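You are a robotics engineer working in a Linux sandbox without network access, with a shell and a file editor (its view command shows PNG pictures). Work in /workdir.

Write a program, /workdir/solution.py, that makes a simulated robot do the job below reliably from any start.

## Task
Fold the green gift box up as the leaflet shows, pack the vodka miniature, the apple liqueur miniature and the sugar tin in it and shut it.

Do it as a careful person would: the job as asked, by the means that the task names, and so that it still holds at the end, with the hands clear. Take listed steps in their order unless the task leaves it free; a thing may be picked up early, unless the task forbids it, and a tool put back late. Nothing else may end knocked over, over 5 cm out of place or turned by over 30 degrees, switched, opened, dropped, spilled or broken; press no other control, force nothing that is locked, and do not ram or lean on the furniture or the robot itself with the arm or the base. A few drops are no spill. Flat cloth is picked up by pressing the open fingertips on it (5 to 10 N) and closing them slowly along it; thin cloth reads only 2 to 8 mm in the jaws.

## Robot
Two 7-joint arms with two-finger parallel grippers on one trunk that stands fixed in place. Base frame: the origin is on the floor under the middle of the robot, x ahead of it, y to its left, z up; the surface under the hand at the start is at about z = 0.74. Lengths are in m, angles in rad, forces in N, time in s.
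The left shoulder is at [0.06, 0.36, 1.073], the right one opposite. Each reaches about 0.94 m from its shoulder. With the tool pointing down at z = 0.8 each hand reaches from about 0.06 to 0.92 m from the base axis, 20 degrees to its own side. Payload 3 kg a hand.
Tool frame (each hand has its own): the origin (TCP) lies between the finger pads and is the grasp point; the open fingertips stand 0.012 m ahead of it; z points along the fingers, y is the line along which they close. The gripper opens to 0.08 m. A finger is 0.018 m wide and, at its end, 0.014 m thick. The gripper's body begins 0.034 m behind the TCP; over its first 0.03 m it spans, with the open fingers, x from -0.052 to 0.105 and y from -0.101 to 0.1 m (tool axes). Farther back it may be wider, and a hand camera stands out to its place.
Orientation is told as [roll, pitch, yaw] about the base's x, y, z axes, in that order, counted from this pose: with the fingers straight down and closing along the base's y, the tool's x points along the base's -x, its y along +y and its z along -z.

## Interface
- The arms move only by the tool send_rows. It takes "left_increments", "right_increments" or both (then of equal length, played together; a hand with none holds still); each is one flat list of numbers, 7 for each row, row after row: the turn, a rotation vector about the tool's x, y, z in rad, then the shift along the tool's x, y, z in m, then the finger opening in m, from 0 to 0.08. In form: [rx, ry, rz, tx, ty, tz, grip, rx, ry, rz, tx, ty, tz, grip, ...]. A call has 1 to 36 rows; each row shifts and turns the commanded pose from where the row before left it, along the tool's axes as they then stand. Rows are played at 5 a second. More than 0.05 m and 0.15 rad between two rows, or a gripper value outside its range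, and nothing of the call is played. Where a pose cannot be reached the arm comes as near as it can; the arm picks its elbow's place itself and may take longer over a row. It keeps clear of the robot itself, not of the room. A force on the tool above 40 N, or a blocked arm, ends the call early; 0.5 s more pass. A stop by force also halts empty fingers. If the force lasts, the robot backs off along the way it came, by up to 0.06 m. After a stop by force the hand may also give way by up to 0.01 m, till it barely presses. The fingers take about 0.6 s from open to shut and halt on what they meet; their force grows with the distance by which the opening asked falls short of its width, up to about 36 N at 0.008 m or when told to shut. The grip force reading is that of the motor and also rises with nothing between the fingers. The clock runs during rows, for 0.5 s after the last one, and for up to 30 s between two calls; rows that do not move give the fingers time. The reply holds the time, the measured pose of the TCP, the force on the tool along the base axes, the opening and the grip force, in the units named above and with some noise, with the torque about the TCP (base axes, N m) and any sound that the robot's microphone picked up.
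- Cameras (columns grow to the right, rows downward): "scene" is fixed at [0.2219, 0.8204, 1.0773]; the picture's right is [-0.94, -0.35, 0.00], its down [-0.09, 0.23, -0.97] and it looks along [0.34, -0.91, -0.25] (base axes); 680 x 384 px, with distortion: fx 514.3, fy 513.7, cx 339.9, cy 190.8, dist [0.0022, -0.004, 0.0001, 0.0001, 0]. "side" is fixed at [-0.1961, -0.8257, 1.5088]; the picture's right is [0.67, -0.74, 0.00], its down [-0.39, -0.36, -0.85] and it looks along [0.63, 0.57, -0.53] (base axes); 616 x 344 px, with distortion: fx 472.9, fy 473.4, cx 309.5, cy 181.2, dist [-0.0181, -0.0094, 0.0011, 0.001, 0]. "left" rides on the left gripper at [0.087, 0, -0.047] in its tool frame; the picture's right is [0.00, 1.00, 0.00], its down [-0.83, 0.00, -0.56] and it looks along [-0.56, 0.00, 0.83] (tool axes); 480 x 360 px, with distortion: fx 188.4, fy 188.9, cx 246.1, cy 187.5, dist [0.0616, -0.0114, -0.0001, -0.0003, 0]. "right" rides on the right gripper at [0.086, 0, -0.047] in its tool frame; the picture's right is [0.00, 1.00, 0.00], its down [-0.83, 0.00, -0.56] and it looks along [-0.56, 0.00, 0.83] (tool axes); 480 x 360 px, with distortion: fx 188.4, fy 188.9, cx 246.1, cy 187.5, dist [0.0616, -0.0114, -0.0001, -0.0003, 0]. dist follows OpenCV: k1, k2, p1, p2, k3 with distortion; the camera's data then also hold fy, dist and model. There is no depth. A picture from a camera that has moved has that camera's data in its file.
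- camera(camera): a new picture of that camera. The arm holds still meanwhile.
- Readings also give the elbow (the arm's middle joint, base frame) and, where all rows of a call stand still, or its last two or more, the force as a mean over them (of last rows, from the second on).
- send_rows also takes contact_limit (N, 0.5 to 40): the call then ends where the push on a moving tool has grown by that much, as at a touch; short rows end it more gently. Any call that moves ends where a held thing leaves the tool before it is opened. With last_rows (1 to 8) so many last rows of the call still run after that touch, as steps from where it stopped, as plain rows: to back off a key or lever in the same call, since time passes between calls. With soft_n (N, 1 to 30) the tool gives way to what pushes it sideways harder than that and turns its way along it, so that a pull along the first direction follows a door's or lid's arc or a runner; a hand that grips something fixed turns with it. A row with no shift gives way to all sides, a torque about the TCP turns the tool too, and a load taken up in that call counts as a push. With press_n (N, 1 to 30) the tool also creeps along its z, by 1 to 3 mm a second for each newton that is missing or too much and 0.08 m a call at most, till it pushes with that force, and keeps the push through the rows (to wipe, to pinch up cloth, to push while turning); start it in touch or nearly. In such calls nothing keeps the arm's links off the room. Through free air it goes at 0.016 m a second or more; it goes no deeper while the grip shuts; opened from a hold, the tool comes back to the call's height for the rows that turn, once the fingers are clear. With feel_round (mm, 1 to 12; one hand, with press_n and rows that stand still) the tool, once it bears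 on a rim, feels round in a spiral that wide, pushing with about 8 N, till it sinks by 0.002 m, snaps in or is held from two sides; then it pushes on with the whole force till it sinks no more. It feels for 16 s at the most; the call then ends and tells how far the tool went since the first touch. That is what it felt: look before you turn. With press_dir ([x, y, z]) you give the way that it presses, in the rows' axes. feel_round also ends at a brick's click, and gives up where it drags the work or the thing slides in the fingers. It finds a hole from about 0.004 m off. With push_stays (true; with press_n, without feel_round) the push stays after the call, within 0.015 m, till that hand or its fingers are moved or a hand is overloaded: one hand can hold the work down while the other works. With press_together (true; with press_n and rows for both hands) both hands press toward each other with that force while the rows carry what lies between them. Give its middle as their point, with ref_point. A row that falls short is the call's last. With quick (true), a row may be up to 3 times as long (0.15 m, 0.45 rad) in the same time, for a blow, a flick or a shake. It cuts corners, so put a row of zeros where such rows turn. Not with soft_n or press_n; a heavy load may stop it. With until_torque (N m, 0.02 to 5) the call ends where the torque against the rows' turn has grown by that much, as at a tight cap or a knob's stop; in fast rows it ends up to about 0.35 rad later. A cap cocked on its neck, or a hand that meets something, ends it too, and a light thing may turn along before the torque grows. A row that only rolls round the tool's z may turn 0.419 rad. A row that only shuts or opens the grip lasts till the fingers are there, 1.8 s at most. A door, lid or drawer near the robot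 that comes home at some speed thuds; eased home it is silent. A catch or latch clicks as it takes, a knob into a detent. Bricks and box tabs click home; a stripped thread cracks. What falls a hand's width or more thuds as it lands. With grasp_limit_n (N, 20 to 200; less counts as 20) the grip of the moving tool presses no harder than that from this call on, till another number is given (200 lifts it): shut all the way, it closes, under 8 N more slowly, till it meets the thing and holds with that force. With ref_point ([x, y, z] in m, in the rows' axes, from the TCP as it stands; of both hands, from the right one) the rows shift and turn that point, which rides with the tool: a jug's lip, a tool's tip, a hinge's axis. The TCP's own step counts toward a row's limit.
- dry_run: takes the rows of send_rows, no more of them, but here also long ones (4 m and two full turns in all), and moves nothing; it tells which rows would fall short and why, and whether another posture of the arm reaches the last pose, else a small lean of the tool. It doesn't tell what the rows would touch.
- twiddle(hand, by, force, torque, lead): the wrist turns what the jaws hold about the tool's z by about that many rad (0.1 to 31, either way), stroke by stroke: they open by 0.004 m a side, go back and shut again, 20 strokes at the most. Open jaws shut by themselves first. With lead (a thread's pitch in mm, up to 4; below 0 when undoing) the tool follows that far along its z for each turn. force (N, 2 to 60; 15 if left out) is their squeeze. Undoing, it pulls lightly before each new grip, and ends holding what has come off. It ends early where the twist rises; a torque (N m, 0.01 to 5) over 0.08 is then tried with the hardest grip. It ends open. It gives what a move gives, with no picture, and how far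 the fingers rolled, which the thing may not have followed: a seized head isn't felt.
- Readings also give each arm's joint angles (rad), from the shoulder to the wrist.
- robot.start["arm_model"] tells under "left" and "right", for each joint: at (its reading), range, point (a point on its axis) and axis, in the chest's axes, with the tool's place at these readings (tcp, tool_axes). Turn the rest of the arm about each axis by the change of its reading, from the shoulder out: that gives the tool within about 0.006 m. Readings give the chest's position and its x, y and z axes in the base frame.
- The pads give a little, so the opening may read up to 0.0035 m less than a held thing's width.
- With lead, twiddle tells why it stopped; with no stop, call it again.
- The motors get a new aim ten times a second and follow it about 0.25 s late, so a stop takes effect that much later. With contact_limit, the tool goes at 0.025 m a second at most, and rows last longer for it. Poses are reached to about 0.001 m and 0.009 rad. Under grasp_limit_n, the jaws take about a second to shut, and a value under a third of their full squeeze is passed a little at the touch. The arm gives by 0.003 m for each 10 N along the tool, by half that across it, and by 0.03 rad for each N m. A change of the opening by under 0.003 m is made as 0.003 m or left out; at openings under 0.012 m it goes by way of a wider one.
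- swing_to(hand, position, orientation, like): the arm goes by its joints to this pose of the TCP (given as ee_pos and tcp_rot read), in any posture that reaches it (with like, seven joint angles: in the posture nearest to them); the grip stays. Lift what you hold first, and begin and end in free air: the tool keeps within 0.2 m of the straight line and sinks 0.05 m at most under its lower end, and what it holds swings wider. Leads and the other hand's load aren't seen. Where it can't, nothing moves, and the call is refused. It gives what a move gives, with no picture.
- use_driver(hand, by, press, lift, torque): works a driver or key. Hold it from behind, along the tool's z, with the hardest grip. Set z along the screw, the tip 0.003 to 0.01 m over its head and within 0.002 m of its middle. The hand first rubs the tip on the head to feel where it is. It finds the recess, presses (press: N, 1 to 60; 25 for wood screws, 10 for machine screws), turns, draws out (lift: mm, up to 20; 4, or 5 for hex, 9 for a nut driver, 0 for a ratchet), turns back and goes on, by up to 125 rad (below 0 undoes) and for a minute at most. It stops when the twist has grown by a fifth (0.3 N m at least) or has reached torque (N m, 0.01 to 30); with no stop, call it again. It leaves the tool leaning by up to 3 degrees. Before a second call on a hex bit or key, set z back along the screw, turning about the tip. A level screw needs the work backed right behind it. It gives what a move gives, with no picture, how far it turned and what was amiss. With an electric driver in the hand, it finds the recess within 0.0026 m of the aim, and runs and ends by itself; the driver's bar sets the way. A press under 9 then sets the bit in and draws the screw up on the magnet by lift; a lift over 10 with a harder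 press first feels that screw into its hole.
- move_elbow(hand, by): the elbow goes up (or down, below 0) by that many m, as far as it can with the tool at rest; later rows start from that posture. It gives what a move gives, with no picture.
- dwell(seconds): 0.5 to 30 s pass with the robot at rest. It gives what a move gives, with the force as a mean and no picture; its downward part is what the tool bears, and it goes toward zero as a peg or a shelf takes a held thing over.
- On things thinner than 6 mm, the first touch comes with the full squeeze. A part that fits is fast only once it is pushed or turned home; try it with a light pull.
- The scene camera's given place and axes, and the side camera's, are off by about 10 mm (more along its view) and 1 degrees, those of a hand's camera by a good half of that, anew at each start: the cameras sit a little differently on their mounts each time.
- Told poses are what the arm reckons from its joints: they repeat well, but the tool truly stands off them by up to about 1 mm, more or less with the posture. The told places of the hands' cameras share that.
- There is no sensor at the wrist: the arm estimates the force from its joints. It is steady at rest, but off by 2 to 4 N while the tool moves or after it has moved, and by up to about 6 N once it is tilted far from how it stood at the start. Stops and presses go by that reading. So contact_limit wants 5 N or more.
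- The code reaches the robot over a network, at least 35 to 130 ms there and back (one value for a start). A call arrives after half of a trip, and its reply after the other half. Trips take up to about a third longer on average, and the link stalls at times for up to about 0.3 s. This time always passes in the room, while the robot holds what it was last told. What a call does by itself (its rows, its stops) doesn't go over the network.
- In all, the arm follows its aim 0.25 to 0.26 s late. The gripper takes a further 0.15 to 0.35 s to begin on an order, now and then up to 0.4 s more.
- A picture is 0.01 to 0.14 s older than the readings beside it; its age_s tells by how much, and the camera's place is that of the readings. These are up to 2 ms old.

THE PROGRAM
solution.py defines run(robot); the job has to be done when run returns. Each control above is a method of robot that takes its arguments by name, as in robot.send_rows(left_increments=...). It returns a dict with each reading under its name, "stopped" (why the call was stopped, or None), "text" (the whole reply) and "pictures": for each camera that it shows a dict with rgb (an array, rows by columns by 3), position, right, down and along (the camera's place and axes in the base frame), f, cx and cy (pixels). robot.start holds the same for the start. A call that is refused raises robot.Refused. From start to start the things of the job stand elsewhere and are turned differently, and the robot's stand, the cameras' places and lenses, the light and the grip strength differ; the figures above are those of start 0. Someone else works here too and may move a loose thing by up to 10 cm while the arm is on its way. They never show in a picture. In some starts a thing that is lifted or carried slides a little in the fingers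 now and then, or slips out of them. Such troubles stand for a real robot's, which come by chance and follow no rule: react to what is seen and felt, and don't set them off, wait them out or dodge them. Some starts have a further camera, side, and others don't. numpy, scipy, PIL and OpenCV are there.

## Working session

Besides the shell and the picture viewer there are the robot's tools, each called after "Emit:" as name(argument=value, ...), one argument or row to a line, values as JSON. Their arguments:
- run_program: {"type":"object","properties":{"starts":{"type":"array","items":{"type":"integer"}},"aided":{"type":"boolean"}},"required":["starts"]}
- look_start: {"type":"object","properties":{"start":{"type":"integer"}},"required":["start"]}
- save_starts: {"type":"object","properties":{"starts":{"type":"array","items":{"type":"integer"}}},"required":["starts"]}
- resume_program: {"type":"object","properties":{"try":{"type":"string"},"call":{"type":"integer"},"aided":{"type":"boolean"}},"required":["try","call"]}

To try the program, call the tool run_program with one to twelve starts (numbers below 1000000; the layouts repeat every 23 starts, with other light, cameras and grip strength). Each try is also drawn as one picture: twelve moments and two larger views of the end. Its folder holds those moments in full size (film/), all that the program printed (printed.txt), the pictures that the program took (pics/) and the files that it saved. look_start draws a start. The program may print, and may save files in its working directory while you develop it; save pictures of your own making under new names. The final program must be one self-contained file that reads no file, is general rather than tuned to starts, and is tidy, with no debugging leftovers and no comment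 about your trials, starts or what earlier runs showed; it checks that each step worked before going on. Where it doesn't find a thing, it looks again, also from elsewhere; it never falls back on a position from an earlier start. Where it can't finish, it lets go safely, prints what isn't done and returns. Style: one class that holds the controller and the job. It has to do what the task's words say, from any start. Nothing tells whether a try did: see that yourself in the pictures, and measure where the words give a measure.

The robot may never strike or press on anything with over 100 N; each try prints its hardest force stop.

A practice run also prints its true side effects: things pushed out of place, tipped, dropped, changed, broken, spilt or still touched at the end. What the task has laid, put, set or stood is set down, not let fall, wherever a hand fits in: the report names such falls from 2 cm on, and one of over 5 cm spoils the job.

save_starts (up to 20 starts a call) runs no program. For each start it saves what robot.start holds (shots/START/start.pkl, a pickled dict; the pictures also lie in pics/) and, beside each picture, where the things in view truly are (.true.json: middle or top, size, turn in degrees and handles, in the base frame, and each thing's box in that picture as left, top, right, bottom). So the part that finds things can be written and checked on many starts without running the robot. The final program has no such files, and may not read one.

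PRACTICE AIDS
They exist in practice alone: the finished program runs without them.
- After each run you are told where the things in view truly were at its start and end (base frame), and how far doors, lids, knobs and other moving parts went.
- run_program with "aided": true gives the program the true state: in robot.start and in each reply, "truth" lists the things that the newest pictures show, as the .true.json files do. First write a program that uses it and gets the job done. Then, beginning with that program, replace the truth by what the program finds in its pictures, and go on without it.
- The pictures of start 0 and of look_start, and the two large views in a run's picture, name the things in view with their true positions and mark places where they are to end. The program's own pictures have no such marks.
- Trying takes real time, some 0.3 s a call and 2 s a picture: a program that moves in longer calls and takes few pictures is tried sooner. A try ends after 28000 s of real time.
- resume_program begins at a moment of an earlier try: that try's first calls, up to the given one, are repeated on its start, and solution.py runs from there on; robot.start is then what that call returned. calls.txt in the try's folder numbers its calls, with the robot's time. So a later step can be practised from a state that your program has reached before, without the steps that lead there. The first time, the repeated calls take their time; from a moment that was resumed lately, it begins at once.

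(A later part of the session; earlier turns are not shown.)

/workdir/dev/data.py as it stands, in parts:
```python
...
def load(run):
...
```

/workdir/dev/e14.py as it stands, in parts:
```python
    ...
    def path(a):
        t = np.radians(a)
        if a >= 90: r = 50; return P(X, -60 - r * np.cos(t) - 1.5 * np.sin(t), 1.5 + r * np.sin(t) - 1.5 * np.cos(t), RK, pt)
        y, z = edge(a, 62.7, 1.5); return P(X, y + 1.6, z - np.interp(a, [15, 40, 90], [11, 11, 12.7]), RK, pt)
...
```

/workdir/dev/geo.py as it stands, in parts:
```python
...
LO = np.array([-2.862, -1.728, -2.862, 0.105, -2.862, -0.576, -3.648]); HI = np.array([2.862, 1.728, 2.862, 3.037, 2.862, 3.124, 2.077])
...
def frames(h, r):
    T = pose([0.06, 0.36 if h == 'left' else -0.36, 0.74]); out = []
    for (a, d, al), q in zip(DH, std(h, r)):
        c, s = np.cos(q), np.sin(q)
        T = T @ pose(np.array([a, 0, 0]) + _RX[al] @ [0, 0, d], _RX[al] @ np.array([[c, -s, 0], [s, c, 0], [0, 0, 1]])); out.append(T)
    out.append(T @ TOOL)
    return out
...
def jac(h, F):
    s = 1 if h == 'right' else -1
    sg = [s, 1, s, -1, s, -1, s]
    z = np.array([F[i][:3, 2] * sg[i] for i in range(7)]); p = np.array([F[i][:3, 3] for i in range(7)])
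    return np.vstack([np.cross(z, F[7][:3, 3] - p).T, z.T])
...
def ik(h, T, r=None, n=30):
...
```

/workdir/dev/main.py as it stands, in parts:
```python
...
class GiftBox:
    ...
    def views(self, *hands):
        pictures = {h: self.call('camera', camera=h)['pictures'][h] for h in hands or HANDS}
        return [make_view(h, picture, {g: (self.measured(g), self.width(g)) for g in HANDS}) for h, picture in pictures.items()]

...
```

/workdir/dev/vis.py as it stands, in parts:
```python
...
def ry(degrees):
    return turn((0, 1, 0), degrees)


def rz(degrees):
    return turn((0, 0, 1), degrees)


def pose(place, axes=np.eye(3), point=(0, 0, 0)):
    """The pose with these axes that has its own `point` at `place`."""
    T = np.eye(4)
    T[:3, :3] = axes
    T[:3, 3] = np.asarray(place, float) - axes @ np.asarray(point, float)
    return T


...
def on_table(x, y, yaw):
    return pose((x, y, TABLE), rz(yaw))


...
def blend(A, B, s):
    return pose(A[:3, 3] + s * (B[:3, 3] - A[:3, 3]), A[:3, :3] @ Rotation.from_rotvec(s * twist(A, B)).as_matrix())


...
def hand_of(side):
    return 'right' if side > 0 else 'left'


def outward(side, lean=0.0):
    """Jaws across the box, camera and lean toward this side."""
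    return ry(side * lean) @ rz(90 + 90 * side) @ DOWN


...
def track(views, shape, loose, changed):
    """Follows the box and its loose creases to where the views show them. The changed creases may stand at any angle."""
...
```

```bash
cd /workdir && sed -n 330,610p dev/vis.py; cat dev/geo.py
```

```text
def climb(score, starts, strides, rounds=5):
    """Pattern search from each start. Returns the highest score and where it is."""
    peaks = []
    for best in np.array(starts, float):
        top, halved = score(best), 0
        while halved < rounds:
            moves = np.diag(strides) / 2 ** halved
            value, trial = max(((score(t), t) for t in np.r_[best + moves, best - moves]), key=lambda pair: pair[0])
            top, best, halved = (value, trial, halved) if value > top else (top, best, halved + 1)
        peaks.append((top, best))
    return max(peaks, key=lambda pair: pair[0])


def silhouette(size, polygons):
    mask = np.zeros(size, np.uint8)
    for polygon in polygons:
        cv2.fillPoly(mask, [np.int32(np.clip(polygon, -2000, 2000) * 16)], 1, shift=4)
    return mask


def is_green(view):
    return view['green'] > 0.2 * view['rgb'][..., 1] + 3


def ground(view, eye, z=0.0):
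    """For each block of 4 by 4 pixels, where its ray meets this height above the table, and whether it gets there past the hands."""
    rows, columns = (n // 4 for n in view['green'].shape)
    flat = bent = (np.indices((rows, columns))[::-1].reshape(2, -1).T * 4 + 1.5 - view['centre']) / view['focal']
    for _ in range(3):
        r2 = (flat ** 2).sum(-1, keepdims=True)
        flat = bent / (1 + view['dist'][0] * r2 + view['dist'][1] * r2 ** 2)
    rays = at_height(flat, 1) @ eye[:3, :3].T
    points = eye[:3, 3] + rays * (TABLE + z - eye[2, 3]) / np.minimum(rays[:, 2:], -0.05)
    return points.reshape(rows, columns, 3), ~behind_hands(view, eye, points).reshape(rows, columns)


def blocks(mask):
    return cv2.resize(np.float32(mask), None, fx=0.25, fy=0.25, interpolation=cv2.INTER_AREA)


def outlines_of(shape):
    return [moved(T, at_height(PANELS[name][3], 1.5)) for name, T in panel_poses(shape).items()]


def search(views, shape, outlines, masks, xs, yaws, penalty=1.0):
    """The place and turn on the table at which these outlines cover the views' masks best."""
    points, cuts = np.concatenate(outlines), np.cumsum([len(o) for o in outlines])[:-1]
    eyes = [eye_of(view, shape) for view in views]
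    gains = [blocks(mask) - penalty * blocks(~mask) * ground(view, eye)[1] for view, eye, mask in zip(views, eyes, masks)]

    def score(place):
        world = moved(on_table(*place), points)
        return sum((silhouette(gain.shape, np.split((project(view, eye, world) - 1.5) / 4, cuts)) * gain).sum()
                   for view, eye, gain in zip(views, eyes, gains))

    starts = [max(((x, y, yaw) for x in xs for y in range(-360, 450, 60)), key=score) for yaw in yaws]
    return climb(score, starts, (32, 32, 12))[1]


def search_box(views, shape, yaws=range(-270, 90, 30)):
    place = search(views, shape, outlines_of(shape), [is_green(view) for view in views], range(300, 750, 80), yaws)
    return dict(shape, **dict(zip(PLACE, place)))


def calibrate(views, shape):
    """Fits the flat blank's place together with the way both cameras sit on their mounts."""
    mounts = {key: 6 if i < 3 else 0.7 for keys in MOUNTS.values() for i, key in enumerate(keys)}
    return fit(views, shape, dict(x=30, y=30, yaw=5, **mounts), (16, 12, 8, 5, 3, 2, 2))


def track(views, shape, loose, changed):
    """Follows the box and its loose creases to where the views show them. The changed creases may stand at any angle."""
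    def best(fits):
        return max(fits, key=lambda other: other.merit)

    def follow(guess):
        result = fit(views, guess, doubt)
        for _ in range(2):
            before = result
            for name in changed:
                rival = best(fit(views, {**result.shape, name: angle}, {name: 10}, (6, 3, 2)) for angle in range(-6, 110, 12))
                if rival.merit > result.merit + 7:
                    result = best(fit(views, {**start, **{k: rival.shape[k] for k in changed}}, doubt, (5, 3, 2, 2)) for start in (guess, rival.shape))
            if result is before:
                break
        return result

    doubt = dict(x=10, y=10, yaw=3, **{name: 8 if name in changed else 2 for name in loose})
    near = follow(shape)
    return near if near.share > 0.6 else best([near, follow(search_box(views, shape, shape['yaw'] + np.array([-25, 0, 25])))])


# ---------------------------------------------------------------------- seeing the table and the gifts

def find_table(views, shape):
    """The table's frame: the origin at its near right corner, x away from the robot, y along its front edge."""
    eyes = [eye_of(view, shape) for view in views]
    lights = [np.where(ground(view, eye)[1].repeat(4, 0).repeat(4, 1) & ~is_green(view), np.log(view['rgb'].mean(-1) + 10), np.float32('nan'))
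              for view, eye in zip(views, eyes)]

    def best_edge(frame, offsets, span):
        points = moved(frame, np.stack(np.broadcast_arrays(offsets[:, None], span, 0), -1))
        rises = 0
        for view, eye, light in zip(views, eyes, lights):
            pixels = project(view, eye, points)
            values = np.where(in_frame(view, pixels), sample(light, pixels), np.nan)
            rises = rises + np.nansum(np.clip(values[3:] - values[:-3], -0.6, 0.6), axis=1)
        return rises.max(), frame @ shift(x=(offsets[3:] + offsets[:-3])[rises.argmax()] / 2)

    fronts = [best_edge(on_table(0, 0, yaw), np.arange(130, 560, 4), np.arange(-600, 700, 10)) for yaw in steps(-30, 30, 0.5)]
    front = max(fronts, key=lambda pair: pair[0])[1]
    return best_edge(front @ pose((0, 0, 0), rz(90)), np.arange(-800, 100, 4), np.arange(-300, 0, 5))[1] @ pose((0, 0, 0), rz(-90))


def table_colour(view, shape, table):
    points, clear = ground(view, eye_of(view, shape))
    x, y, _ = np.moveaxis(moved(inverse(table), points), -1, 0)
    return np.median(view['rgb'][2::4, 2::4][clear & (x > 20) & (x < 450) & (y > 20) & (blocks(is_green(view)) == 0)], axis=0)


def tinted(view, white, hues, saturation):
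    hue, strength, value = cv2.split(cv2.cvtColor(cv2.GaussianBlur(view['rgb'], (0, 0), 0.7) / np.float32(white), cv2.COLOR_RGB2HSV))
    return (hue > hues[0]) & (hue < hues[1]) & (strength > saturation) & (value * strength * white.mean() > 14)


SHEET = pose((0, 0, 0), rz(-90) @ rx(70))


def find_leaflet(views, shape, whites):
    """The leaflet's frame, from its nine green drawings: the origin in the middle of its front foot, x toward its back."""
    rows = ((54, 52), (146, 28), (236, 42))
    drawings = [moved(SHEET @ shift(u, v), at_height(both([(half, -30), (half, 30)]), 0)) for u in (-137, 0, 137) for v, half in rows]
    masks = []
    for view in views:
        card = silhouette(view['green'].shape, [project(view, eye_of(view, shape), moved(placed(shape)[0], o)) for o in outlines_of(shape)])
        masks.append(tinted(view, whites[view['name']], (100, 170), 0.13) & (cv2.dilate(card, np.ones((7, 7))) == 0))
    return on_table(*search(views, shape, drawings, masks, range(640, 1000, 25), range(-40, 41, 8), 0.3))


def prism(outline, low, high):
    return np.r_[at_height(outline, low), at_height(outline, high)]


Form = namedtuple('Form', 'body labels solid yaws width grips')
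Gift = namedtuple('Gift', 'form hues saturation slots')
FLASK = prism(both([(21, -48), (21, 17), (16, 24), (7, 31)]), 1.5, 18.5)
DRUM = prism(23.5 * polar(np.arange(0, 360, 20)).T, 0, 19)
BOTTLE = Form(FLASK, [at_height(both([(18, -37), (18, 8.5)]), 20)], prism(both([(7, -48), (21, -48), (21, -26), (21, -4), (21, 17), (8, 48)]), 0, 20),
              range(0, 360, 45), 41.6, [pose((0, -6, 18), rz(yaw) @ DOWN) for yaw in (90, -90)])
TIN = Form(DRUM, [], DRUM, [0], 45.2, [pose((0, 0, 23), rz(yaw) @ DOWN) for yaw in range(0, 360, 15)])
GIFTS = {'vodka miniature': Gift(BOTTLE, (190, 235), 0.3, (-1, 1, 0)),
         'apple liqueur miniature': Gift(BOTTLE, (70, 112), 0.45, (1, -1, 0)),
         'sugar tin': Gift(TIN, (25, 55), 0.38, (0, -1, 1))}


def glare_in(view, white, colour):
    """The pale spots inside the patches of a colour, where glass or tin mirrors the light."""
    patches = cv2.findContours(cv2.morphologyEx(np.uint8(colour), cv2.MORPH_CLOSE, np.ones((7, 7))), cv2.RETR_EXTERNAL, cv2.CHAIN_APPROX_SIMPLE)[0]
    return (silhouette(colour.shape, [cv2.convexHull(patch)[:, 0] for patch in patches]) > 0) & (view['rgb'].sum(-1) > 0.85 * white.sum())


def fit_gift(gift, views, shape, whites, posed, starts, strides):
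    """The pose posed(*values) in which the gift covers its colour best, or None if no view shows enough of it there."""
    eyes, gains = [eye_of(view, shape) for view in views], []
    for view, eye in zip(views, eyes):
        points, clear = ground(view, eye, posed(*starts[0])[2, 3] - TABLE + 15)
        for j, P in enumerate(placed(shape)):
            met, gap = crossing(j, P, eye, points)
            clear &= ~(met & (gap < 0))
        white, loss = whites[view['name']], -0.5 * clear.repeat(4, 0).repeat(4, 1)
        colour = tinted(view, white, gift.hues, gift.saturation)
        dark = view['rgb'].sum(-1) < 0.75 * white.sum()
        gains.append([np.where(colour | glare_in(view, white, colour), 1, loss), np.where(colour | dark, 0.6 * colour + 0.4 * dark, loss)])

    def covered(values):
        T = posed(*values)
        for view, eye, (on_body, on_label) in zip(views, eyes, gains):
            body = silhouette(on_body.shape, [cv2.convexHull(np.float32(project(view, eye, moved(T, gift.form.body))))[:, 0]])
            label = silhouette(on_body.shape, [project(view, eye, moved(T, outline)) for outline in gift.form.labels])
            yield on_body[body > label], on_label[label > 0]

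    best = climb(lambda values: sum(body.sum() + label.sum() for body, label in covered(values)), starts, strides)[1]
    return posed(*best) if any((body > 0).sum() > 0.3 * len(body) + 12 for body, _ in covered(best)) else None


def find_gift(gift, views, shape, table, whites, z=0.0):
    """The pose of a gift that lies at this height above the table, or None."""
    spots = []
    for view in views:
        points = ground(view, eye_of(view, shape), z + 12)[0][blocks(tinted(view, whites[view['name']], gift.hues, gift.saturation)) > 0.4]
        x, y, _ = moved(inverse(table), points).T
        spots += list(points[(x > -20) & (x < 700) & (y > -20) & (y < 1300), :2])
    if len(spots) < 4:
        return None
    spots = np.array(spots[::len(spots) // 500 + 1])
    near = np.linalg.norm(spots[:, None] - spots, axis=2) < np.ptp(gift.form.body[:, 1])
    middle = spots[near[near.sum(1).argmax()]].mean(0)
    centred = shift(y=-(gift.form.body[:, 1].max() + gift.form.body[:, 1].min()) / 2, z=z)
    starts = [(*middle, yaw) for yaw in gift.form.yaws]
    return fit_gift(gift, views, shape, whites, lambda *place: on_table(*place) @ centred, starts, (8, 8, 16 if len(starts) > 1 else 0))


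# ---------------------------------------------------------------------- making room

HUB = shift(y=46)
SHOULDERS = {'left': np.array([60, 360, 1073]), 'right': np.array([60, -360, 1073])}
STAND = np.array([(165, y, TABLE) for y in range(-500, 500, 20)])
TENT = np.array([(x, y, 275 - 2.75 * abs(x - 100)) for x in steps(0, 200, 8) for y in steps(-212, 212, 18)])
TENT_FOOT = TENT[(TENT[:, 0] == 0) | (np.abs(TENT[:, 1]) == 212)]
GAP_MAP = 2 * cv2.distanceTransform(1 - silhouette((400, 400), [(np.array(p[3]) - HUB[:2, 3]) / 2 + 200 for p in PANELS.values()]), cv2.DIST_L2, 5)


def gaps(places, points):
    """How near the flat blank comes to these points with its hub at each of these places."""
    c, s = polar(places[:, 2])[..., None]
    dx, dy = np.moveaxis(points[:, :2] - places[:, None, :2], -1, 0)
    row, column = np.clip(np.array([c * dy - s * dx, c * dx + s * dy]) / 2 + 200.5, 0, 399).astype(int)
    return GAP_MAP[row, column].min(1)


def along_route(route):
    return np.concatenate([np.linspace(a, b, int(np.abs((b - a) / (10, 10, 2)).max()) + 2) for a, b in zip(route, route[1:])])


def plan_route(start, table, leaflet, gifts):
    """The places of the hub on the way to where both arms work well, and the gifts that lie in that way."""
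    room = np.r_[STAND, moved(leaflet, TENT_FOOT)]
    solids = {name: moved(T, GIFTS[name].form.solid) for name, T in gifts.items()}

    def overhang(places, points):
        corners = np.array([moved(inverse(table) @ on_table(*place), points) for place in places])
        return np.maximum(-corners[..., :2].min((1, 2)), 0)

    def bother(name):
        return 4 if GIFTS[name].form is BOTTLE else 1

    goals = np.array([(x, y, yaw) for x in range(420, 580, 8) for y in range(-60, 240, 10) for yaw in (-93, -90, -87, -84)], float)
    cost = (((goals - (510, 50, -89)) / (60, 90, 8)) ** 2).sum(1) + np.linalg.norm(goals[:, :2] - start[:2], axis=1) / 200
    cost += np.maximum(20 - gaps(goals, room), 0) ** 2 / 20 + overhang(goals, at_height(both([(200, -135), (200, 0)]), 0))
    for side in SIDES:
        wrists = np.array([moved(on_table(*place), (side * 200, -140, 0)) for place in goals]) - SHOULDERS[hand_of(side)]
        cost += np.maximum(300 - np.hypot(wrists[:, 0], wrists[:, 1]), 0) / 8
    goal = goals[np.argmin(cost + sum(bother(name) * (gaps(goals, solid) < 40) for name, solid in solids.items()))]

    def in_the_way(places):
        spaces = {name: gaps(places, solid) for name, solid in solids.items()}
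        return [name for name, space in spaces.items() if space[1:].min() <= np.clip(space[0] - 3, 0, 10) or space[-1] < 40]

    def effort(route):
        places = along_route(route)
        space = gaps(places, room)
        return (sum(map(bother, in_the_way(places))) + max(min(space[0], 15) - space.min(), 0) + overhang(route[1:], DRUM * 5).max()
                + np.linalg.norm(np.diff(route[:, :2], axis=0), axis=1).sum() / 400 + len(route) / 10)

    pivots = [start[:2] + (x, y) for x in range(-120, 121, 20) for y in range(-100, 261, 20)]
    start = np.r_[start[:2], goal[2] + wrap(start[2] - goal[2])]
    route = min([np.array([start, goal])] + [np.array([start, (*p, start[2]), (*p, goal[2]), goal]) for p in pivots if p[1] < 260], key=effort)
    return route, in_the_way(along_route(route))


def clearance(T, width, points):
    local = moved(inverse(T), points)
    return min(np.maximum(low - local, local - high).max(1).min() for low, high in hand_parts(width))


def eased(hand, T):
    """This pose, leaning away from the shoulder about the fingertips if the wrist would come too near it."""
    x, y, z = moved(T, (0, 0, -207)) - SHOULDERS[hand]
    lean = np.clip(296 - np.hypot(x, y), 0, 50) / 3.5 if -115 < z < 110 else 0
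    return hinge(moved(T, (0, 0, 12)), turn((-y, x, 0) / np.hypot(x, y), lean)) @ T if lean > 1 else T


def strain(hand, T):
    """How far this pose lies outside what the arm reaches with ease, in mm and degrees."""
    x, y, z = moved(T, (0, 0, -207)) - SHOULDERS[hand]
    yaw = yaw_of(T @ pose((0, 0, 0), DOWN)) * (1 if hand == 'right' else -1)
    return max(305 - np.hypot(x, y), np.hypot(np.hypot(x, y) - 88, z) - 700, -60 - yaw, yaw - 170, 0)
"""Offline geometry: Panda FK/IK, convex hulls of arm, hand and box, distances."""
import numpy as np, itertools, cv2
from scipy.optimize import nnls
from scipy.spatial import ConvexHull
from scipy.spatial.transform import Rotation as Rot
import sys; sys.path.insert(0, '/workdir/dev')
from lib0 import pose, rx, ry, rz, R0, logR, lerp, shifted, rot_of
DH = [(0, .333, 0), (0, 0, -90), (0, .316, 90), (.0825, 0, 90), (-.0825, .384, -90), (0, 0, 90), (.088, 0, 90)]
LO = np.array([-2.862, -1.728, -2.862, 0.105, -2.862, -0.576, -3.648]); HI = np.array([2.862, 1.728, 2.862, 3.037, 2.862, 3.124, 2.077])
def std(h, r):
    s = 1 if h == 'right' else -1
    return np.array([s * r[0], r[1], s * r[2], -r[3], s * r[4], np.pi - r[5], s * r[6] + np.pi / 4])
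_RX = {a: rx(a) for a in (0, 90, -90)}
def frames(h, r):
    T = pose([0.06, 0.36 if h == 'left' else -0.36, 0.74]); out = []
    for (a, d, al), q in zip(DH, std(h, r)):
        c, s = np.cos(q), np.sin(q)
        T = T @ pose(np.array([a, 0, 0]) + _RX[al] @ [0, 0, d], _RX[al] @ np.array([[c, -s, 0], [s, c, 0], [0, 0, 1]])); out.append(T)
    out.append(T @ TOOL)
    return out
TOOL = pose([0, 0, 0.207], rz(135))
def jac(h, F):
    s = 1 if h == 'right' else -1
    sg = [s, 1, s, -1, s, -1, s]
    z = np.array([F[i][:3, 2] * sg[i] for i in range(7)]); p = np.array([F[i][:3, 3] for i in range(7)])
    return np.vstack([np.cross(z, F[7][:3, 3] - p).T, z.T])
HOME = np.array([0.15, 0.0, 0.1, 2.2, 0, 0.9, 0.25])
def ik(h, T, r=None, n=30):
    r = HOME.copy() if r is None else np.array(r, float)
    for _ in range(n):
        F = frames(h, r); e = np.r_[T[:3, 3] - F[7][:3, 3], logR(T[:3, :3] @ F[7][:3, :3].T)]
        if np.abs(e).max() < 1e-4: break
        J = jac(h, F); free = np.ones(7)
        for _k in range(3):
            Jf = J * free; d = Jf.T @ np.linalg.solve(Jf @ Jf.T + 1e-4 * np.eye(6), e)
            d *= min(1, 0.3 / np.abs(d).max()); bad = ((r + d < LO) | (r + d > HI)) & (free > 0)
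            if not bad.any(): break
            free[bad] = 0
        r = np.clip(r + d, LO, HI)
    return r, float(np.linalg.norm(e[:3]) + 0.1 * np.linalg.norm(e[3:]))
def track(h, T, r=None):
    r = HOME.copy() if r is None else r; A = frames(h, r)[7]
    k = int(max(np.linalg.norm(T[:3, 3] - A[:3, 3]) / .04, np.linalg.norm(logR(A[:3, :3].T @ T[:3, :3])) / .15)) + 1
    for i in range(k): r, e = ik(h, lerp(A, T, (i + 1) / k), r)
    return r, e
def box8(x, y, z): return np.array(list(itertools.product(x, y, z)), float)
def cyl(c, ax, r, a, b, n=12):
    t = np.arange(n) * 2 * np.pi / n; u = np.eye(3)[(ax + 1) % 3]; v = np.eye(3)[(ax + 2) % 3]
    return np.vstack([np.array(c) + np.eye(3)[ax] * s + r * (np.cos(t)[:, None] * u + np.sin(t)[:, None] * v) for s in (a, b)])
def hand_parts(w):
    w = w * 500; P = {}
    for s, nm in ((1, 'f+'), (-1, 'f-')):
        P[nm] = np.vstack([box8([-9, 9], [s * w, s * (w + 14)], [12, -8]), box8([-10.5, 10.5], [s * w, s * (w + 26)], [-30, -42])])
    P['body'] = np.vstack([box8([-19, 19], [-101, 100], [-34]), box8([-27, 27], [-104, 100], [-70]), box8([-31.6, 31.6], [-100, 90], [-100]), box8([-15, 15], [-104, 0], [-122])])
    P['bbox'] = box8([-52, -31], [-20, 20], [-90, -44])
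    P['cam'] = box8([-13, 13], [-13, 13], [-13, 13]) @ ry(-34).T + [92, 0, -58]
    P['stick'] = np.vstack([box8([30], [-5, 5], [-90, -100]), box8([90], [-5, 5], [-58, -68])])
    P['l7'] = np.vstack([cyl([0, 0, 0], 2, 44, -100, -155), box8([-34, 34], [88], [-105, -125])])
    return {k: v / 1e3 for k, v in P.items()}
LINK = {3: np.vstack([cyl([0, 0, 0], 2, 55, -50, 110), cyl([-82.5, 0, 0], 1, 55, 80, 124)]),
        4: [np.vstack([cyl([0, 0, 0], 2, 55, -265, -200), cyl([0, 70, 0], 2, 35, -160, -150)]), np.vstack([cyl([0, 75, 0], 2, 33, -160, -150), cyl([0, 0, 0], 1, 50, 42, 120)])],
        5: np.vstack([cyl([0, 0, 0], 2, 47, -44, 56), cyl([88, 0, 0], 1, 44, -51, 82)])}
FLIP = {'left': -1, 'right': 1}
def tf(T, V): return V @ T[:3, :3].T + T[:3, 3]
def hand_at(T, w): return {k: tf(T, v) for k, v in hand_parts(w).items()}
def arm_parts(h, r, w):
    F = frames(h, r); P = hand_at(F[7], w)
    m = FLIP[h]
    P['l4'] = tf(F[3], LINK[3] * [1, 1, m] / 1e3); P['l5a'] = tf(F[4], LINK[4][0] * [1, m, 1] / 1e3); P['l5b'] = tf(F[4], LINK[4][1] * [1, m, 1] / 1e3); P['l6'] = tf(F[5], LINK[5] * [1, 1, m] / 1e3)
    return P
def dist(A, B):
    c = A.mean(0); M = np.zeros((5, len(A) + len(B)))
    M[:3, :len(A)] = (A - c).T; M[:3, len(A):] = -(B - c).T; M[3, :len(A)] = 30; M[4, len(A):] = 30
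    x, res = nnls(M, np.array([0, 0, 0, 30., 30.]), maxiter=2000)
    return res
def nearest(PA, PB, k=1, skip=()):
    out = []
    for a, A in PA.items():
        for b, B in PB.items():
            if (a, b) in skip: continue
            gap = np.linalg.norm(np.maximum(0, np.maximum(A.min(0) - B.max(0), B.min(0) - A.max(0))))
            out.append((gap, a, b))
    out.sort(); res = []
    for g, a, b in out:
        if len(res) >= k and g > sorted(res)[k - 1][0] / 1e3: break
        res.append((round(dist(PA[a], PB[b]) * 1e3, 1), a, b))
    return sorted(res)[:k]
def mirror(p): return [(-x, y) for x, y in p]
def rect(x0, x1, y0, y1): return [(x0, y0), (x1, y0), (x1, y1), (x0, y1)]
# name: (parent, hinge point, hinge axis, outline)
PANELS = {'base': (None, None, None, rect(-103.4, 103.4, -61.6, 61.6)),
          'F': ('base', (0, -61.6), (-1, 0), rect(-100, 100, -124.3, -61.6)), 'B': ('base', (0, 61.6), (1, 0), rect(-100, 100, 61.6, 124.6)),
          'lid': ('B', (0, 124.6), (1, 0), rect(-92, 92, 124.6, 243.9)), 'tuck': ('lid', (0, 243.9), (1, 0), [(-90, 243.9), (90, 243.9), (90, 282), (84, 295), (72, 300), (-72, 300), (-84, 295), (-90, 282)])}
for s, n in ((1, 'r'), (-1, 'l')):
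    m = (lambda p: p) if s > 0 else mirror
    ear = [(100, 65), (157.5, 66), (157.5, 107), (132, 121), (100, 122.5)]
    PANELS[n + 'be'] = ('B', (s * 100, 0), (0, -s), m(ear)); PANELS[n + 'fe'] = ('F', (s * 100, 0), (0, -s), m([(x, -y) for x, y in ear]))
    PANELS[n + 'o'] = ('base', (s * 103.4, 0), (0, -s), m(rect(103.4, 166.3, -63.5, 63.5)))
    PANELS[n + 't'] = (n + 'o', (s * 166.3, 0), (0, -s), m(rect(166.3, 173.1, -60, 60)))
    PANELS[n + 'i'] = (n + 't', (s * 173.1, 0), (0, -s), m([(173.1, -59.5), (234, -55.5), (234, 55.5), (173.1, 59.5)]))
    PANELS[n + 'w'] = ('lid', (s * 92, 0), (0, -s), m([(92, 126.5), (100, 127), (112, 133.3), (125.3, 146), (146.5, 178), (146.5, 222), (92, 240)]))
def box_frames(B, ang):
    F = {}
    for n, (par, p, a, _) in PANELS.items():
        if par is None: F[n] = B; continue
        R = Rot.from_rotvec(np.array([a[0], a[1], 0.]) * np.radians(ang.get(n, 0))).as_matrix(); p = np.array([p[0], p[1], 1.5]) / 1e3
        F[n] = F[par] @ pose(p - R @ p, R)
    return F
def box_parts(B, ang):
    F = box_frames(B, ang)
    return {n: tf(F[n], np.array([(x, y, z) for x, y in PANELS[n][3] for z in (0, 3)]) / 1e3) for n in PANELS}
def draw(parts, cam, img, colour=None):
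    """parts: list of (vertices, colour); cam: function points -> (u, v, depth)."""
    faces = []
    for V, col in parts:
        H = ConvexHull(V, qhull_options='QJ'); u, v, d = cam(V)
        for f, eq in zip(H.simplices, H.equations):
            faces.append((np.c_[u[f], v[f], d[f]], np.array(col) * (0.55 + 0.45 * abs(eq[:3] @ [0.3, 0.45, 0.84]))))
    Z = np.full(img.shape[:2], 1e9)
    for t, col in faces:
        x0, y0 = np.maximum(np.floor(t[:, :2].min(0)).astype(int), 0); x1, y1 = np.minimum(np.ceil(t[:, :2].max(0)).astype(int) + 1, img.shape[1::-1])
        M = np.c_[t[:, :2], np.ones(3)]
        if x1 <= x0 or y1 <= y0 or abs(np.linalg.det(M)) < 1e-3: continue
        X, Y = np.meshgrid(np.arange(x0, x1), np.arange(y0, y1)); b = np.stack([X, Y, np.ones_like(X)], -1) @ np.linalg.inv(M)
        z = b @ t[:, 2]; m = (b >= -1e-6).all(-1) & (z < Z[y0:y1, x0:x1])
        Z[y0:y1, x0:x1][m] = z[m]; img[y0:y1, x0:x1][m] = col
    return img
def ortho(parts, centre, az, el, scale=1000, size=(420, 420)):
    f = -np.array([np.cos(np.radians(el)) * np.cos(np.radians(az)), np.cos(np.radians(el)) * np.sin(np.radians(az)), np.sin(np.radians(el))])
    r = np.array([-np.sin(np.radians(az)), np.cos(np.radians(az)), 0]); dn = np.cross(f, r)
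    return draw(parts, lambda V: ((V - centre) @ r * scale + size[0] / 2, (V - centre) @ dn * scale + size[1] / 2, (V - centre) @ f), np.full((size[1], size[0], 3), 245, np.uint8))
```

```bash
cd /workdir && cat dev/fake.py dev/dry.py; cat st.sh at.sh; sed -n 335,342p runs/074_start101/calls.txt | cut -c1-600
```

```text
"""Kinematic stand-in for the robot: reports reach errors and arm-arm distance."""
import re, os, sys, pickle, json, glob, importlib.util, io, contextlib
sys.path.insert(0, '/workdir/dev')
from geo import *
from lib0 import rpy_of, rv
class Fake:
    fake = True
    class Refused(Exception): pass
    def __init__(s, n):
        s.start = pickle.load(open(f'/workdir/shots/{n}/start.pkl', 'rb'))
        s.things = sum([json.load(open(f))['things'] for f in glob.glob(f'/workdir/shots/{n}/pics/*.true.json')], [])
        s.start['truth'] = s.things
        s.q = {h: np.array(s.start[h + '_joint angles']) for h in ('left', 'right')}
        s.T = {h: pose(s.start[h + '_ee_pos'], rot_of(s.start[h + '_tcp_rot'])) for h in s.q}
        s.w = {h: .08 for h in s.q}; s.t = 0; s.n = 0; s.log = []
    def rep(s):
        o = {'clock': round(s.t, 1), 'stopped': None, 'text': '', 'truth': s.things}
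        for h in s.q:
            o.update({h + '_ee_pos': s.T[h][:3, 3].copy(), h + '_tcp_rot': rpy_of(s.T[h][:3, :3]), h + '_ft_force': np.zeros(3), h + '_torque': np.zeros(3), h + '_grip_width': s.w[h], h + '_gripper_force': 0., h + '_joint angles': s.q[h], h + '_elbow': frames(h, s.q[h])[3][:3, 3]})
        return o
    def send_rows(s, left_increments=None, right_increments=None, **kw):
        rows = {h: np.reshape(v, (-1, 7)) for h, v in (('left', left_increments), ('right', right_increments)) if v is not None}
        s.n += 1; worst = 0; near = (999,); low = (999,); body = {}
        for i in range(len(next(iter(rows.values())))):
            for h, r in rows.items():
                r = r[i]; assert np.linalg.norm(r[:3]) <= .1501 and np.linalg.norm(r[3:6]) <= .05 and 0 <= r[6] <= .08, r
                s.T[h] = s.T[h] @ pose(r[3:6], rv(r[:3])); s.w[h] = r[6]
                s.q[h], e = ik(h, s.T[h], s.q[h]); worst = max(worst, e)
                if e > .002 and e == worst and os.environ.get('Q'): print(s.n, h, np.round(s.q[h], 2), (s.T[h][:3, 3] * 1e3).round(), s.T[h][:3, 2].round(1), round(e * 1e3))
            A = {h: arm_parts(h, s.q[h], s.w[h]) for h in s.q}
            for h in rows:
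                f = (s.T[h][:3, 3] - .207 * s.T[h][:3, 2]) * 1e3; r = np.hypot(f[0] - 60, f[1] - (360 if h == 'left' else -360))
                if 1010 < f[2] < 1180 and r < 295: body[h + ' shoulder'] = min(body.get(h + ' shoulder', 999), round(r))
                for u in (-.1, .1):
                    p = (s.T[h] @ (0, u, -.034, 1)) * 1e3
                    if p[2] < 830 and p[0] < 128: body[h + ' stand'] = min(body.get(h + ' stand', 999), round(p[0]))
            near = min(near, nearest(A['left'], A['right'])[0])
            low = min([low] + [(round(float(V[:, 2].min() - .74) * 1e3, 1), h, k) for h in A for k, V in A[h].items() if k[0] != 'f'])
            s.t += .2
        s.t += .6
        if body: s.log.append(f'body {body}')
        if worst > .002 or near[0] < 15 or low[0] < 15: s.log.append(f'call {s.n}: reach err {worst*1e3:.0f} near {near} low {low}')
        return s.rep()
    def camera(s, camera):
        s.n += 1; return {'pictures': {camera: s.start['pictures'].get(camera)}, 'truth': s.things}
    def move_elbow(s, hand, by):
        q = s.q[hand]; z0 = frames(hand, q)[3][2, 3]; sg = 1 if hand == 'left' else -1
        for _ in range(200):
            F = frames(hand, q)
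            if abs(F[3][2, 3] - z0) >= abs(by): break
            n = np.linalg.svd(jac(hand, F))[2][-1] * .02
            if (frames(hand, q + n)[3][1, 3] - F[3][1, 3]) * sg * by > 0: n = -n
            q, e = ik(hand, s.T[hand], q + n)
        s.q[hand] = q; s.n += 1; s.log.append(f'elbow {hand} {np.round(q,2)} {np.round(F[3][:3,3],2)}'); return s.rep()
    def swing_to(s, hand, position, orientation, like=None):
        s.T[hand] = pose(position, rot_of(orientation)); s.q[hand], e = ik(hand, s.T[hand], like, 100); s.n += 1
        if e > .002: s.log.append(f'swing {hand} err {e}')
        return s.rep()
    def dwell(s, seconds): s.n += 1; return s.rep()
if __name__ == '__main__':
    spec = importlib.util.spec_from_file_location('sol', '/workdir/solution.py'); m = importlib.util.module_from_spec(spec); spec.loader.exec_module(m)
    for n in sys.argv[1:]:
        f = Fake(int(n))
        out = io.StringIO()
        with contextlib.redirect_stdout(out): m.run(f)
        print(' '.join(f'{a}:{b}' for a, b in re.findall(r'== (\w+) done at call (\d+)', out.getvalue())))
        print(n, 'calls', f.n, 't %.0f' % f.t); print('\n'.join('   ' + l for l in [l for l in f.log if int((re.findall(r'call (\d+)', l) or [9999])[0]) >= int(os.environ.get('FROM', 0))][:20]))
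"""Kinematic dry run of vis.py + main.py with ideal vision: reach errors, arm-arm and arm-box distances."""
import re, sys, os, traceback, types; sys.path.insert(0,'/workdir/dev')
import numpy as np, fake, geo, rooms
m=types.ModuleType('m'); exec(open('/workdir/dev/vis.py').read()+open('/workdir/dev/main.py').read(),m.__dict__)
m.K=float(os.environ.get('K',1))
class Dry(m.GiftBox):
    def call(s,control,**a):
        k=len(s.robot.log); r=super().call(control,**a); s.clicks+=1
        w='/'.join([f.name for f in traceback.extract_stack() if f.name in m.GiftBox.__dict__ and f.name not in ('run','attempt','call','send','play','move')][-3:])
        if s.leaflet is not None:
            for h in m.HANDS:
                c=m.clearance(s.aim[h],s.jaws[h],m.moved(s.leaflet,m.TENT))
                if c<10: s.robot.log.append(f'leaflet {h} {c:.0f}')
        s.robot.log[k:]=[w+' '+l for l in s.robot.log[k:]]; return r
    def views(s,*h): return []
    def look(s,*c,views=None): return 0
    def spot(s,*a): return True
    def in_hand(s,hand,held): return held
    def pinch(s,hand,name,t=3): s.move(hand,jaws=t); s.holding[hand]=name
    def survey(s):
        r=rooms.room(s.n); s.shape,s.table,s.leaflet,s.gifts=dict(r['shape']),r['table'],r['leaflet'],dict(r['gifts']); s.overview(*m.LOOKOUTS[0]); s.overview(*m.LOOKOUTS[1])
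    def pry_front(s): super().pry_front(); s.shape['front']=28
    def set_down(s,hand,held,place,axes,lowest):
        name=s.holding[hand]; super().set_down(hand,held,place,axes,lowest); s.gifts[name]=m.on_table(*place[:2],m.yaw_of(m.pose((0,0,0),axes)@held))
    def pick(s,name,leaning=False):
        f,h,g=s.best_grip(name,leaning)
        if f>0 or leaning: s.robot.log.append(f'pick {name} leaning={leaning} fault {f:.0f} tilt {np.degrees(np.arccos(-g[2,2])):.0f}')
        return super().pick(name,leaning)
for n in sys.argv[1:] if __name__=="__main__" else []:
    f=fake.Fake(int(n)); d=Dry(f); d.n=int(n); d.run(); print(n,'calls',f.n,'t %.0f'%f.t,np.round([d.shape[k] for k in m.PLACE]),end='')
    seen={}
    for l in f.log:
        if ('roll_side' in l or 'latch_side' in l) and 'err 0' in l and "body', 'b" in l: continue
        k=l.split()[0].split('/')[-1]; g=re.search(r'err (\d+) near \((?:np.float64\()?([\d.]+).*low \(([-\d.]+)',l)
        if g: a=seen.setdefault(k,[0,99,99]); a[:]=max(a[0],int(g[1])),min(a[1],int(float(g[2]))),min(a[2],int(float(g[3])))
        else: seen[(k+' ' if 'body' in l else '')+l.split(' ',1)[1][:50].replace('body ','')]=''
    print('   ',*[f'{k}{v}' for k,v in seen.items()])
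#!/bin/bash
# usage: [UNTIL=n] [TRUST=1] [FAILS=n] ./st.sh [run step_done]   (practice build);  ./st.sh final  (clean build)
cd /workdir
if [ "$1" = final ]; then cat dev/vis.py dev/main.py > solution.py; exit; fi
python3 - "$@" <<'PY'
import sys, glob, base64, pickle, os
res = 'None'
if len(sys.argv) > 2:
    f = glob.glob(f'runs/{sys.argv[1]}/**/after_{sys.argv[2]}.pkl', recursive=True)[0]
    raw = open(f, 'rb').read(); res = repr(base64.b64encode(raw).decode()); print('resume', f.split('/')[1], 'call', pickle.loads(raw)['n'])
src = open('dev/vis.py').read() + open('dev/main.py').read().split('\n\ndef run(robot):')[0]
g = os.environ.get
open('solution.py', 'w').write(src + open('dev/wrap.py').read() + f"\nRESUME = {res}\nUNTIL = {g('UNTIL')}\nTRUST = {g('TRUST', 0)}\nFAILS = {g('FAILS', 99)}\n")
PY
#!/bin/bash
# usage: ./at.sh RUN CALL file.py : experiment build with the controller's state as it was at that call
cd /workdir; ./st.sh
python3 - $1 $2 >> solution.py <<'PY'
import sys, glob, pickle, base64
run, n = sys.argv[1], int(sys.argv[2])
st = max((s for s in (pickle.load(open(f, 'rb')) for f in glob.glob(f'runs/{run}/after_*.pkl')) if s['n'] <= n), key=lambda s: s['n'])
f = open(f'runs/{run}/views.pkl', 'rb')
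while True:
    v = pickle.load(f)
    if v['n'] > n: break
st.update(shape=v['shape'], loose=v['loose'], n=n); st.pop('_done')
print('STATE =', repr(base64.b64encode(pickle.dumps(st)).decode()))
print('''
def run(robot):
    c = Dev(robot); c.__dict__.update(pickle.loads(base64.b64decode(STATE))); c.fails = 0
    c.aim = {h: c.measured(h) for h in HANDS}; c.jaws = {h: 0.0 if c.width(h) < 4 else round(c.width(h)) for h in HANDS}
    c.holding = {h: 'card' for h in HANDS if 1.5 < c.width(h) < 4}
    experiment(c)
''')
PY
cat $3 >> solution.py
335 685.1 s camera
336 687.4 s send_rows
337 689.0 s send_rows
338 691.3 s send_rows
339 694.0 s swing_to
340 695.2 s send_rows
341 697.5 s send_rows
342 699.9 s send_rows
```

```bash
cd /workdir
cat > /tmp/j.py <<'E'
import pickle,sys,numpy as np
np.set_printoptions(precision=2,suppress=True,linewidth=200)
for run in sys.argv[2:]:
    f=open(f'/workdir/runs/{run}/views.pkl','rb'); last=None
    print(run)
    while True:
        try: v=pickle.load(f)
        except EOFError: break
        if sys.argv[1] in v['tag'] and v['camera']=='right':
            s=v['state']; print(v['n'],v['by'][:28].ljust(28),np.array(s['left_joint angles']),np.array(s['right_joint angles']), np.round([v['shape'][k] for k in ('x','y','yaw')]))
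E
python3 /tmp/j.py wing 074_start101 074_start103 074_start100
```

```text
074_start101
304 fold_wing/watch/look         [-1.85  1.36  1.61  2.72 -1.23  1.15 -0.72] [-1.26  1.2   1.84  2.47 -1.    1.16 -0.43] [450.  97. -87.]
309 fold_wing/hold_tuck/look     [-1.04  0.89  1.76  2.15 -0.87  1.36 -0.42] [-1.26  1.2   1.84  2.46 -1.    1.16 -0.43] [448.  96. -87.]
320 fold_wing/crease/look        [-1.    0.92  1.61  2.24 -0.99  1.22 -0.38] [ 0.15  0.04  0.1   2.55  1.65  0.89 -0.92] [449.  98. -87.]
330 fold_wing/watch/look         [-1.87  1.34  1.62  2.73 -1.22  1.13 -0.73] [-1.29  1.11  1.84  2.48 -0.94  1.08 -0.47] [448.  98. -87.]
335 fold_wing/hold_tuck/look     [-1.87  1.33  1.62  2.73 -1.22  1.13 -0.73] [-0.28  0.69  1.28  1.72 -0.65  1.29 -0.46] [449.  97. -87.]
350 fold_wing/watch/look         [-1.85  1.36  1.62  2.72 -1.24  1.16 -0.71] [-1.25  1.22  1.84  2.46 -1.02  1.17 -0.43] [450.  97. -87.]
355 fold_wing/hold_tuck/look     [-1.85  1.36  1.62  2.72 -1.24  1.16 -0.71] [-0.28  0.68  1.28  1.73 -0.66  1.28 -0.47] [452.  96. -87.]
366 fold_wing/crease/look        [-0.04 -0.06 -0.26  2.66  1.3   1.1  -0.96] [-0.24  0.76  1.19  1.81 -0.75  1.15 -0.42] [452.  96. -87.]
074_start103
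074_start100
300 fold_wing/watch/look         [-1.65  1.16  1.6   2.67 -1.14  0.96 -0.68] [-1.52  1.08  1.9   2.57 -0.86  1.06 -0.58] [456.  39. -90.]
305 fold_wing/hold_tuck/look     [-0.87  0.71  1.64  2.07 -0.74  1.25 -0.48] [-1.52  1.08  1.9   2.57 -0.86  1.06 -0.58] [455.  40. -90.]
316 fold_wing/crease/look        [-0.79  0.75  1.48  2.15 -0.85  1.1  -0.43] [-0.03 -0.02  0.13  2.62  1.58  0.95 -0.94] [456.  41. -90.]
326 fold_wing/watch/look         [-1.66  1.11  1.6   2.68 -1.11  0.93 -0.7 ] [-1.49  1.16  1.89  2.56 -0.92  1.12 -0.52] [453.  41. -90.]
331 fold_wing/hold_tuck/look     [-1.66  1.11  1.6   2.68 -1.11  0.93 -0.7 ] [-0.51  0.59  1.38  1.89 -0.59  1.21 -0.5 ] [453.  40. -90.]
342 fold_wing/crease/look        [ 0.05 -0.03 -0.18  2.63  1.4   1.05 -0.95] [-0.44  0.67  1.25  1.97 -0.71  1.07 -0.44] [455.  40. -89.]
```

```bash
cd /workdir && cat > /tmp/sw.py <<'E'
import sys; sys.path.insert(0,'/workdir/dev')
from geo import *
np.set_printoptions(precision=2,suppress=True,linewidth=200)
def nearest_ik(h,T,like):
    q,e=ik(h,T,like,100)
    for _ in range(60):
        n=np.linalg.svd(jac(h,frames(h,q)))[2][-1]; d=n@(np.array(like)-q)
        if abs(d)<.005: break
        q,e=ik(h,T,np.clip(q+n*np.clip(d,-.1,.1),LO,HI))
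    return q,e
def dev(h,a,b):
    P=np.array([frames(h,a+(b-a)*s)[7][:3,3] for s in np.linspace(0,1,21)])*1e3
    L=P[0]+np.linspace(0,1,21)[:,None]*(P[-1]-P[0]); d=P-L; i=np.linalg.norm(d,axis=1).argmax(); return d[i].round()
import types
m=types.ModuleType('m'); exec(open('/workdir/dev/vis.py').read()+open('/workdir/dev/main.py').read(),m.__dict__)
def M(T): T=T.copy(); T[:3,3]/=1e3; return T
if __name__=='__main__':
  for place in ((450,97,-87),(456,39,-90),(394,228,-87),(520,0,-90)):
    B=m.on_table(*place)
    for side in (-1,1):
        h=m.hand_of(side); A=B@m.pose((side*290,-10,170),m.outward(side,18)); ax=m.rz(-side*15)@m.ry(side*60)@m.ALONG
        T=B@m.pose((side*290,70,180),ax); U=B@m.pose((side*290,70,180),m.rz(-side*15)@m.ALONG)
        def out(T):
            y=Rot.from_matrix(T[:3,:3]@m.DOWN).as_euler('xyz')[2]; return [-0.8, 1.1, 1.15, 2.3, -1.35, 0.65, 0.9 + (y if h=='left' else -y)]
        a,_=nearest_ik(h,M(A),out(A)); b,e=nearest_ik(h,M(T),[0,0,0,2.5,1.6,.9,-1])
        print(place,h,a,b,dev(h,a,b))
        u,_=nearest_ik(h,M(A),[0,0,0,2.3,0,.9,0]); print('    up at A',u,dev(h,a,u),'then swing',dev(h,u,b),'rows',*track(h,M(T),u))
        for n in (3,4,6):
            q=a; w=[]
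            for k in range(1,n+1):
                r,e=nearest_ik(h,M(m.blend(A,T,k/n)),a+(np.array([0,0,0,2.5,1.6,.9,-1])-a)*k/n); w.append((np.linalg.norm(dev(h,q,r)).round(),round(e*1e3))); q=r
            print('    ',n,np.array(w).T.tolist())
E
python3 /tmp/sw.py
```

```text
(450, 97, -87) left [-2.02  1.22  1.63  2.71 -1.1   1.08 -0.95] [-0.21  0.12 -0.2   2.49  1.23  1.19 -1.  ] [-191.  -68. -133.]
    up at A [ 0.26 -0.24 -0.44  2.79  0.37  0.63 -1.99] [-183.  -33. -166.] then swing [-21.   1. -11.] rows [ 0.17  0.15 -0.58  2.48  1.26  1.23 -1.01] 2.9951474529700735e-06
     3 [[13.0, 101.0, 4.0], [0.0, 0.0, 0.0]]
     4 [[8.0, 90.0, 2.0, 2.0], [0.0, 0.0, 0.0, 0.0]]
     6 [[4.0, 3.0, 78.0, 1.0, 1.0, 1.0], [0.0, 0.0, 0.0, 0.0, 0.0, 0.0]]
(450, 97, -87) right [-1.4   1.07  1.56  2.59 -1.11  0.87 -0.59] [ 0.05  0.15  0.05  2.45  1.54  0.96 -0.94] [-158.   -3. -131.]
    up at A [ 0.28 -0.07  0.08  2.65  0.61  0.55 -1.79] [-123.   -8. -142.] then swing [-19.  -0. -13.] rows [ 0.14  0.15 -0.04  2.45  1.54  0.97 -0.94] 1.8805995398475915e-06
     3 [[16.0, 81.0, 4.0], [0.0, 0.0, 0.0]]
     4 [[10.0, 25.0, 16.0, 2.0], [0.0, 0.0, 0.0, 0.0]]
     6 [[4.0, 4.0, 20.0, 13.0, 1.0, 2.0], [0.0, 0.0, 0.0, 0.0, 0.0, 0.0]]
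(456, 39, -90) left [-1.82  1.17  1.61  2.67 -1.1   1.01 -0.86] [-0.12  0.14 -0.12  2.47  1.31  1.13 -0.97] [-184.  -41. -135.]
    up at A [ 0.24 -0.17 -0.23  2.74  0.49  0.62 -1.97] [-163.  -19. -160.] then swing [-19.  -1. -13.] rows [ 0.12  0.15 -0.36  2.46  1.33  1.16 -0.98] 2.5992384391048223e-06
     3 [[14.0, 93.0, 4.0], [0.0, 0.0, 0.0]]
     4 [[9.0, 79.0, 2.0, 2.0], [0.0, 0.0, 0.0, 0.0]]
     6 [[4.0, 4.0, 67.0, 1.0, 1.0, 2.0], [0.0, 0.0, 0.0, 0.0, 0.0, 0.0]]
(456, 39, -90) right [-1.61  1.12  1.59  2.66 -1.12  0.92 -0.66] [-0.02  0.11 -0.02  2.51  1.47  1.02 -0.96] [-176.   13. -133.]
    up at A [ 0.31 -0.14 -0.09  2.73  0.58  0.56 -1.84] [-147.   -3. -154.] then swing [-20.   0. -14.] rows [ 0.18  0.12 -0.23  2.51  1.48  1.04 -0.96] 2.2167596908685694e-06
     3 [[15.0, 96.0, 4.0], [0.0, 0.0, 0.0]]
     4 [[9.0, 81.0, 2.0, 2.0], [0.0, 0.0, 0.0, 0.0]]
     6 [[4.0, 4.0, 72.0, 1.0, 1.0, 1.0], [0.0, 0.0, 0.0, 0.0, 0.0, 0.0]]
(394, 228, -87) left [-2.4   1.29  1.65  2.69 -1.06  1.26 -1.32] [-0.39  0.2  -0.36  2.39  0.98  1.39 -1.08] [-167. -125. -128.]
    up at A [ 0.16 -0.3  -0.77  2.78  0.09  0.74 -2.16] [-177.  -97. -167.] then swing [-25.   8.  -3.] rows [ 0.11  0.29 -0.88  2.37  1.07  1.51 -1.13] 5.10526387132915e-06
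     3 [[13.0, 90.0, 5.0], [0.0, 0.0, 0.0]]
     4 [[7.0, 81.0, 2.0, 4.0], [0.0, 0.0, 0.0, 0.0]]
     6 [[3.0, 4.0, 66.0, 1.0, 1.0, 2.0], [0.0, 0.0, 0.0, 0.0, 0.0, 0.0]]
(394, 228, -87) right [-1.03  0.96  1.53  2.57 -1.16  0.74 -0.23] [ 0.24  0.12  0.23  2.5   1.88  0.77 -0.99] [-124.  -29. -116.]
    up at A [ 0.41 -0.04  0.3   2.64  0.66  0.42 -1.5 ] [ -89.  -24. -119.] then swing [-19.  -5. -14.] rows [ 0.28  0.12  0.19  2.5   1.88  0.77 -0.99] 1.2875498088521848e-06
     3 [[20.0, 80.0, 4.0], [0.0, 0.0, 0.0]]
     4 [[13.0, 6.0, 85.0, 2.0], [0.0, 0.0, 0.0, 0.0]]
     6 [[6.0, 4.0, 2.0, 73.0, 1.0, 1.0], [0.0, 0.0, 0.0, 0.0, 0.0, 0.0]]
(520, 0, -90) left [-1.54  1.11  1.53  2.48 -1.06  0.96 -0.81] [-0.07  0.26 -0.06  2.29  1.37  1.08 -0.9 ] [-156.  -30. -139.]
    up at A [ 0.03  0.01  0.06  2.54  0.54  0.64 -1.92] [-116.  -26. -141.] then swing [-17.  -3. -12.] rows [-0.11  0.26 -0.01  2.29  1.37  1.07 -0.89] 2.0214571249866027e-06
     3 [[18.0, 61.0, 8.0], [0.0, 0.0, 0.0]]
     4 [[10.0, 34.0, 10.0, 4.0], [0.0, 0.0, 0.0, 0.0]]
     6 [[5.0, 4.0, 25.0, 6.0, 2.0, 2.0], [0.0, 0.0, 0.0, 0.0, 0.0, 0.0]]
(520, 0, -90) right [-1.54  1.11  1.53  2.48 -1.06  0.96 -0.81] [-0.07  0.26 -0.06  2.29  1.37  1.08 -0.9 ] [-156.   30. -139.]
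    up at A [ 0.03  0.01  0.06  2.54  0.54  0.64 -1.92] [-116.   26. -141.] then swing [-17.   3. -12.] rows [-0.11  0.26 -0.01  2.29  1.37  1.07 -0.89] 2.0214571249558893e-06
     3 [[18.0, 61.0, 8.0], [0.0, 0.0, 0.0]]
     4 [[10.0, 34.0, 10.0, 4.0], [0.0, 0.0, 0.0, 0.0]]
     6 [[5.0, 4.0, 25.0, 6.0, 2.0, 2.0], [0.0, 0.0, 0.0, 0.0, 0.0, 0.0]]
```

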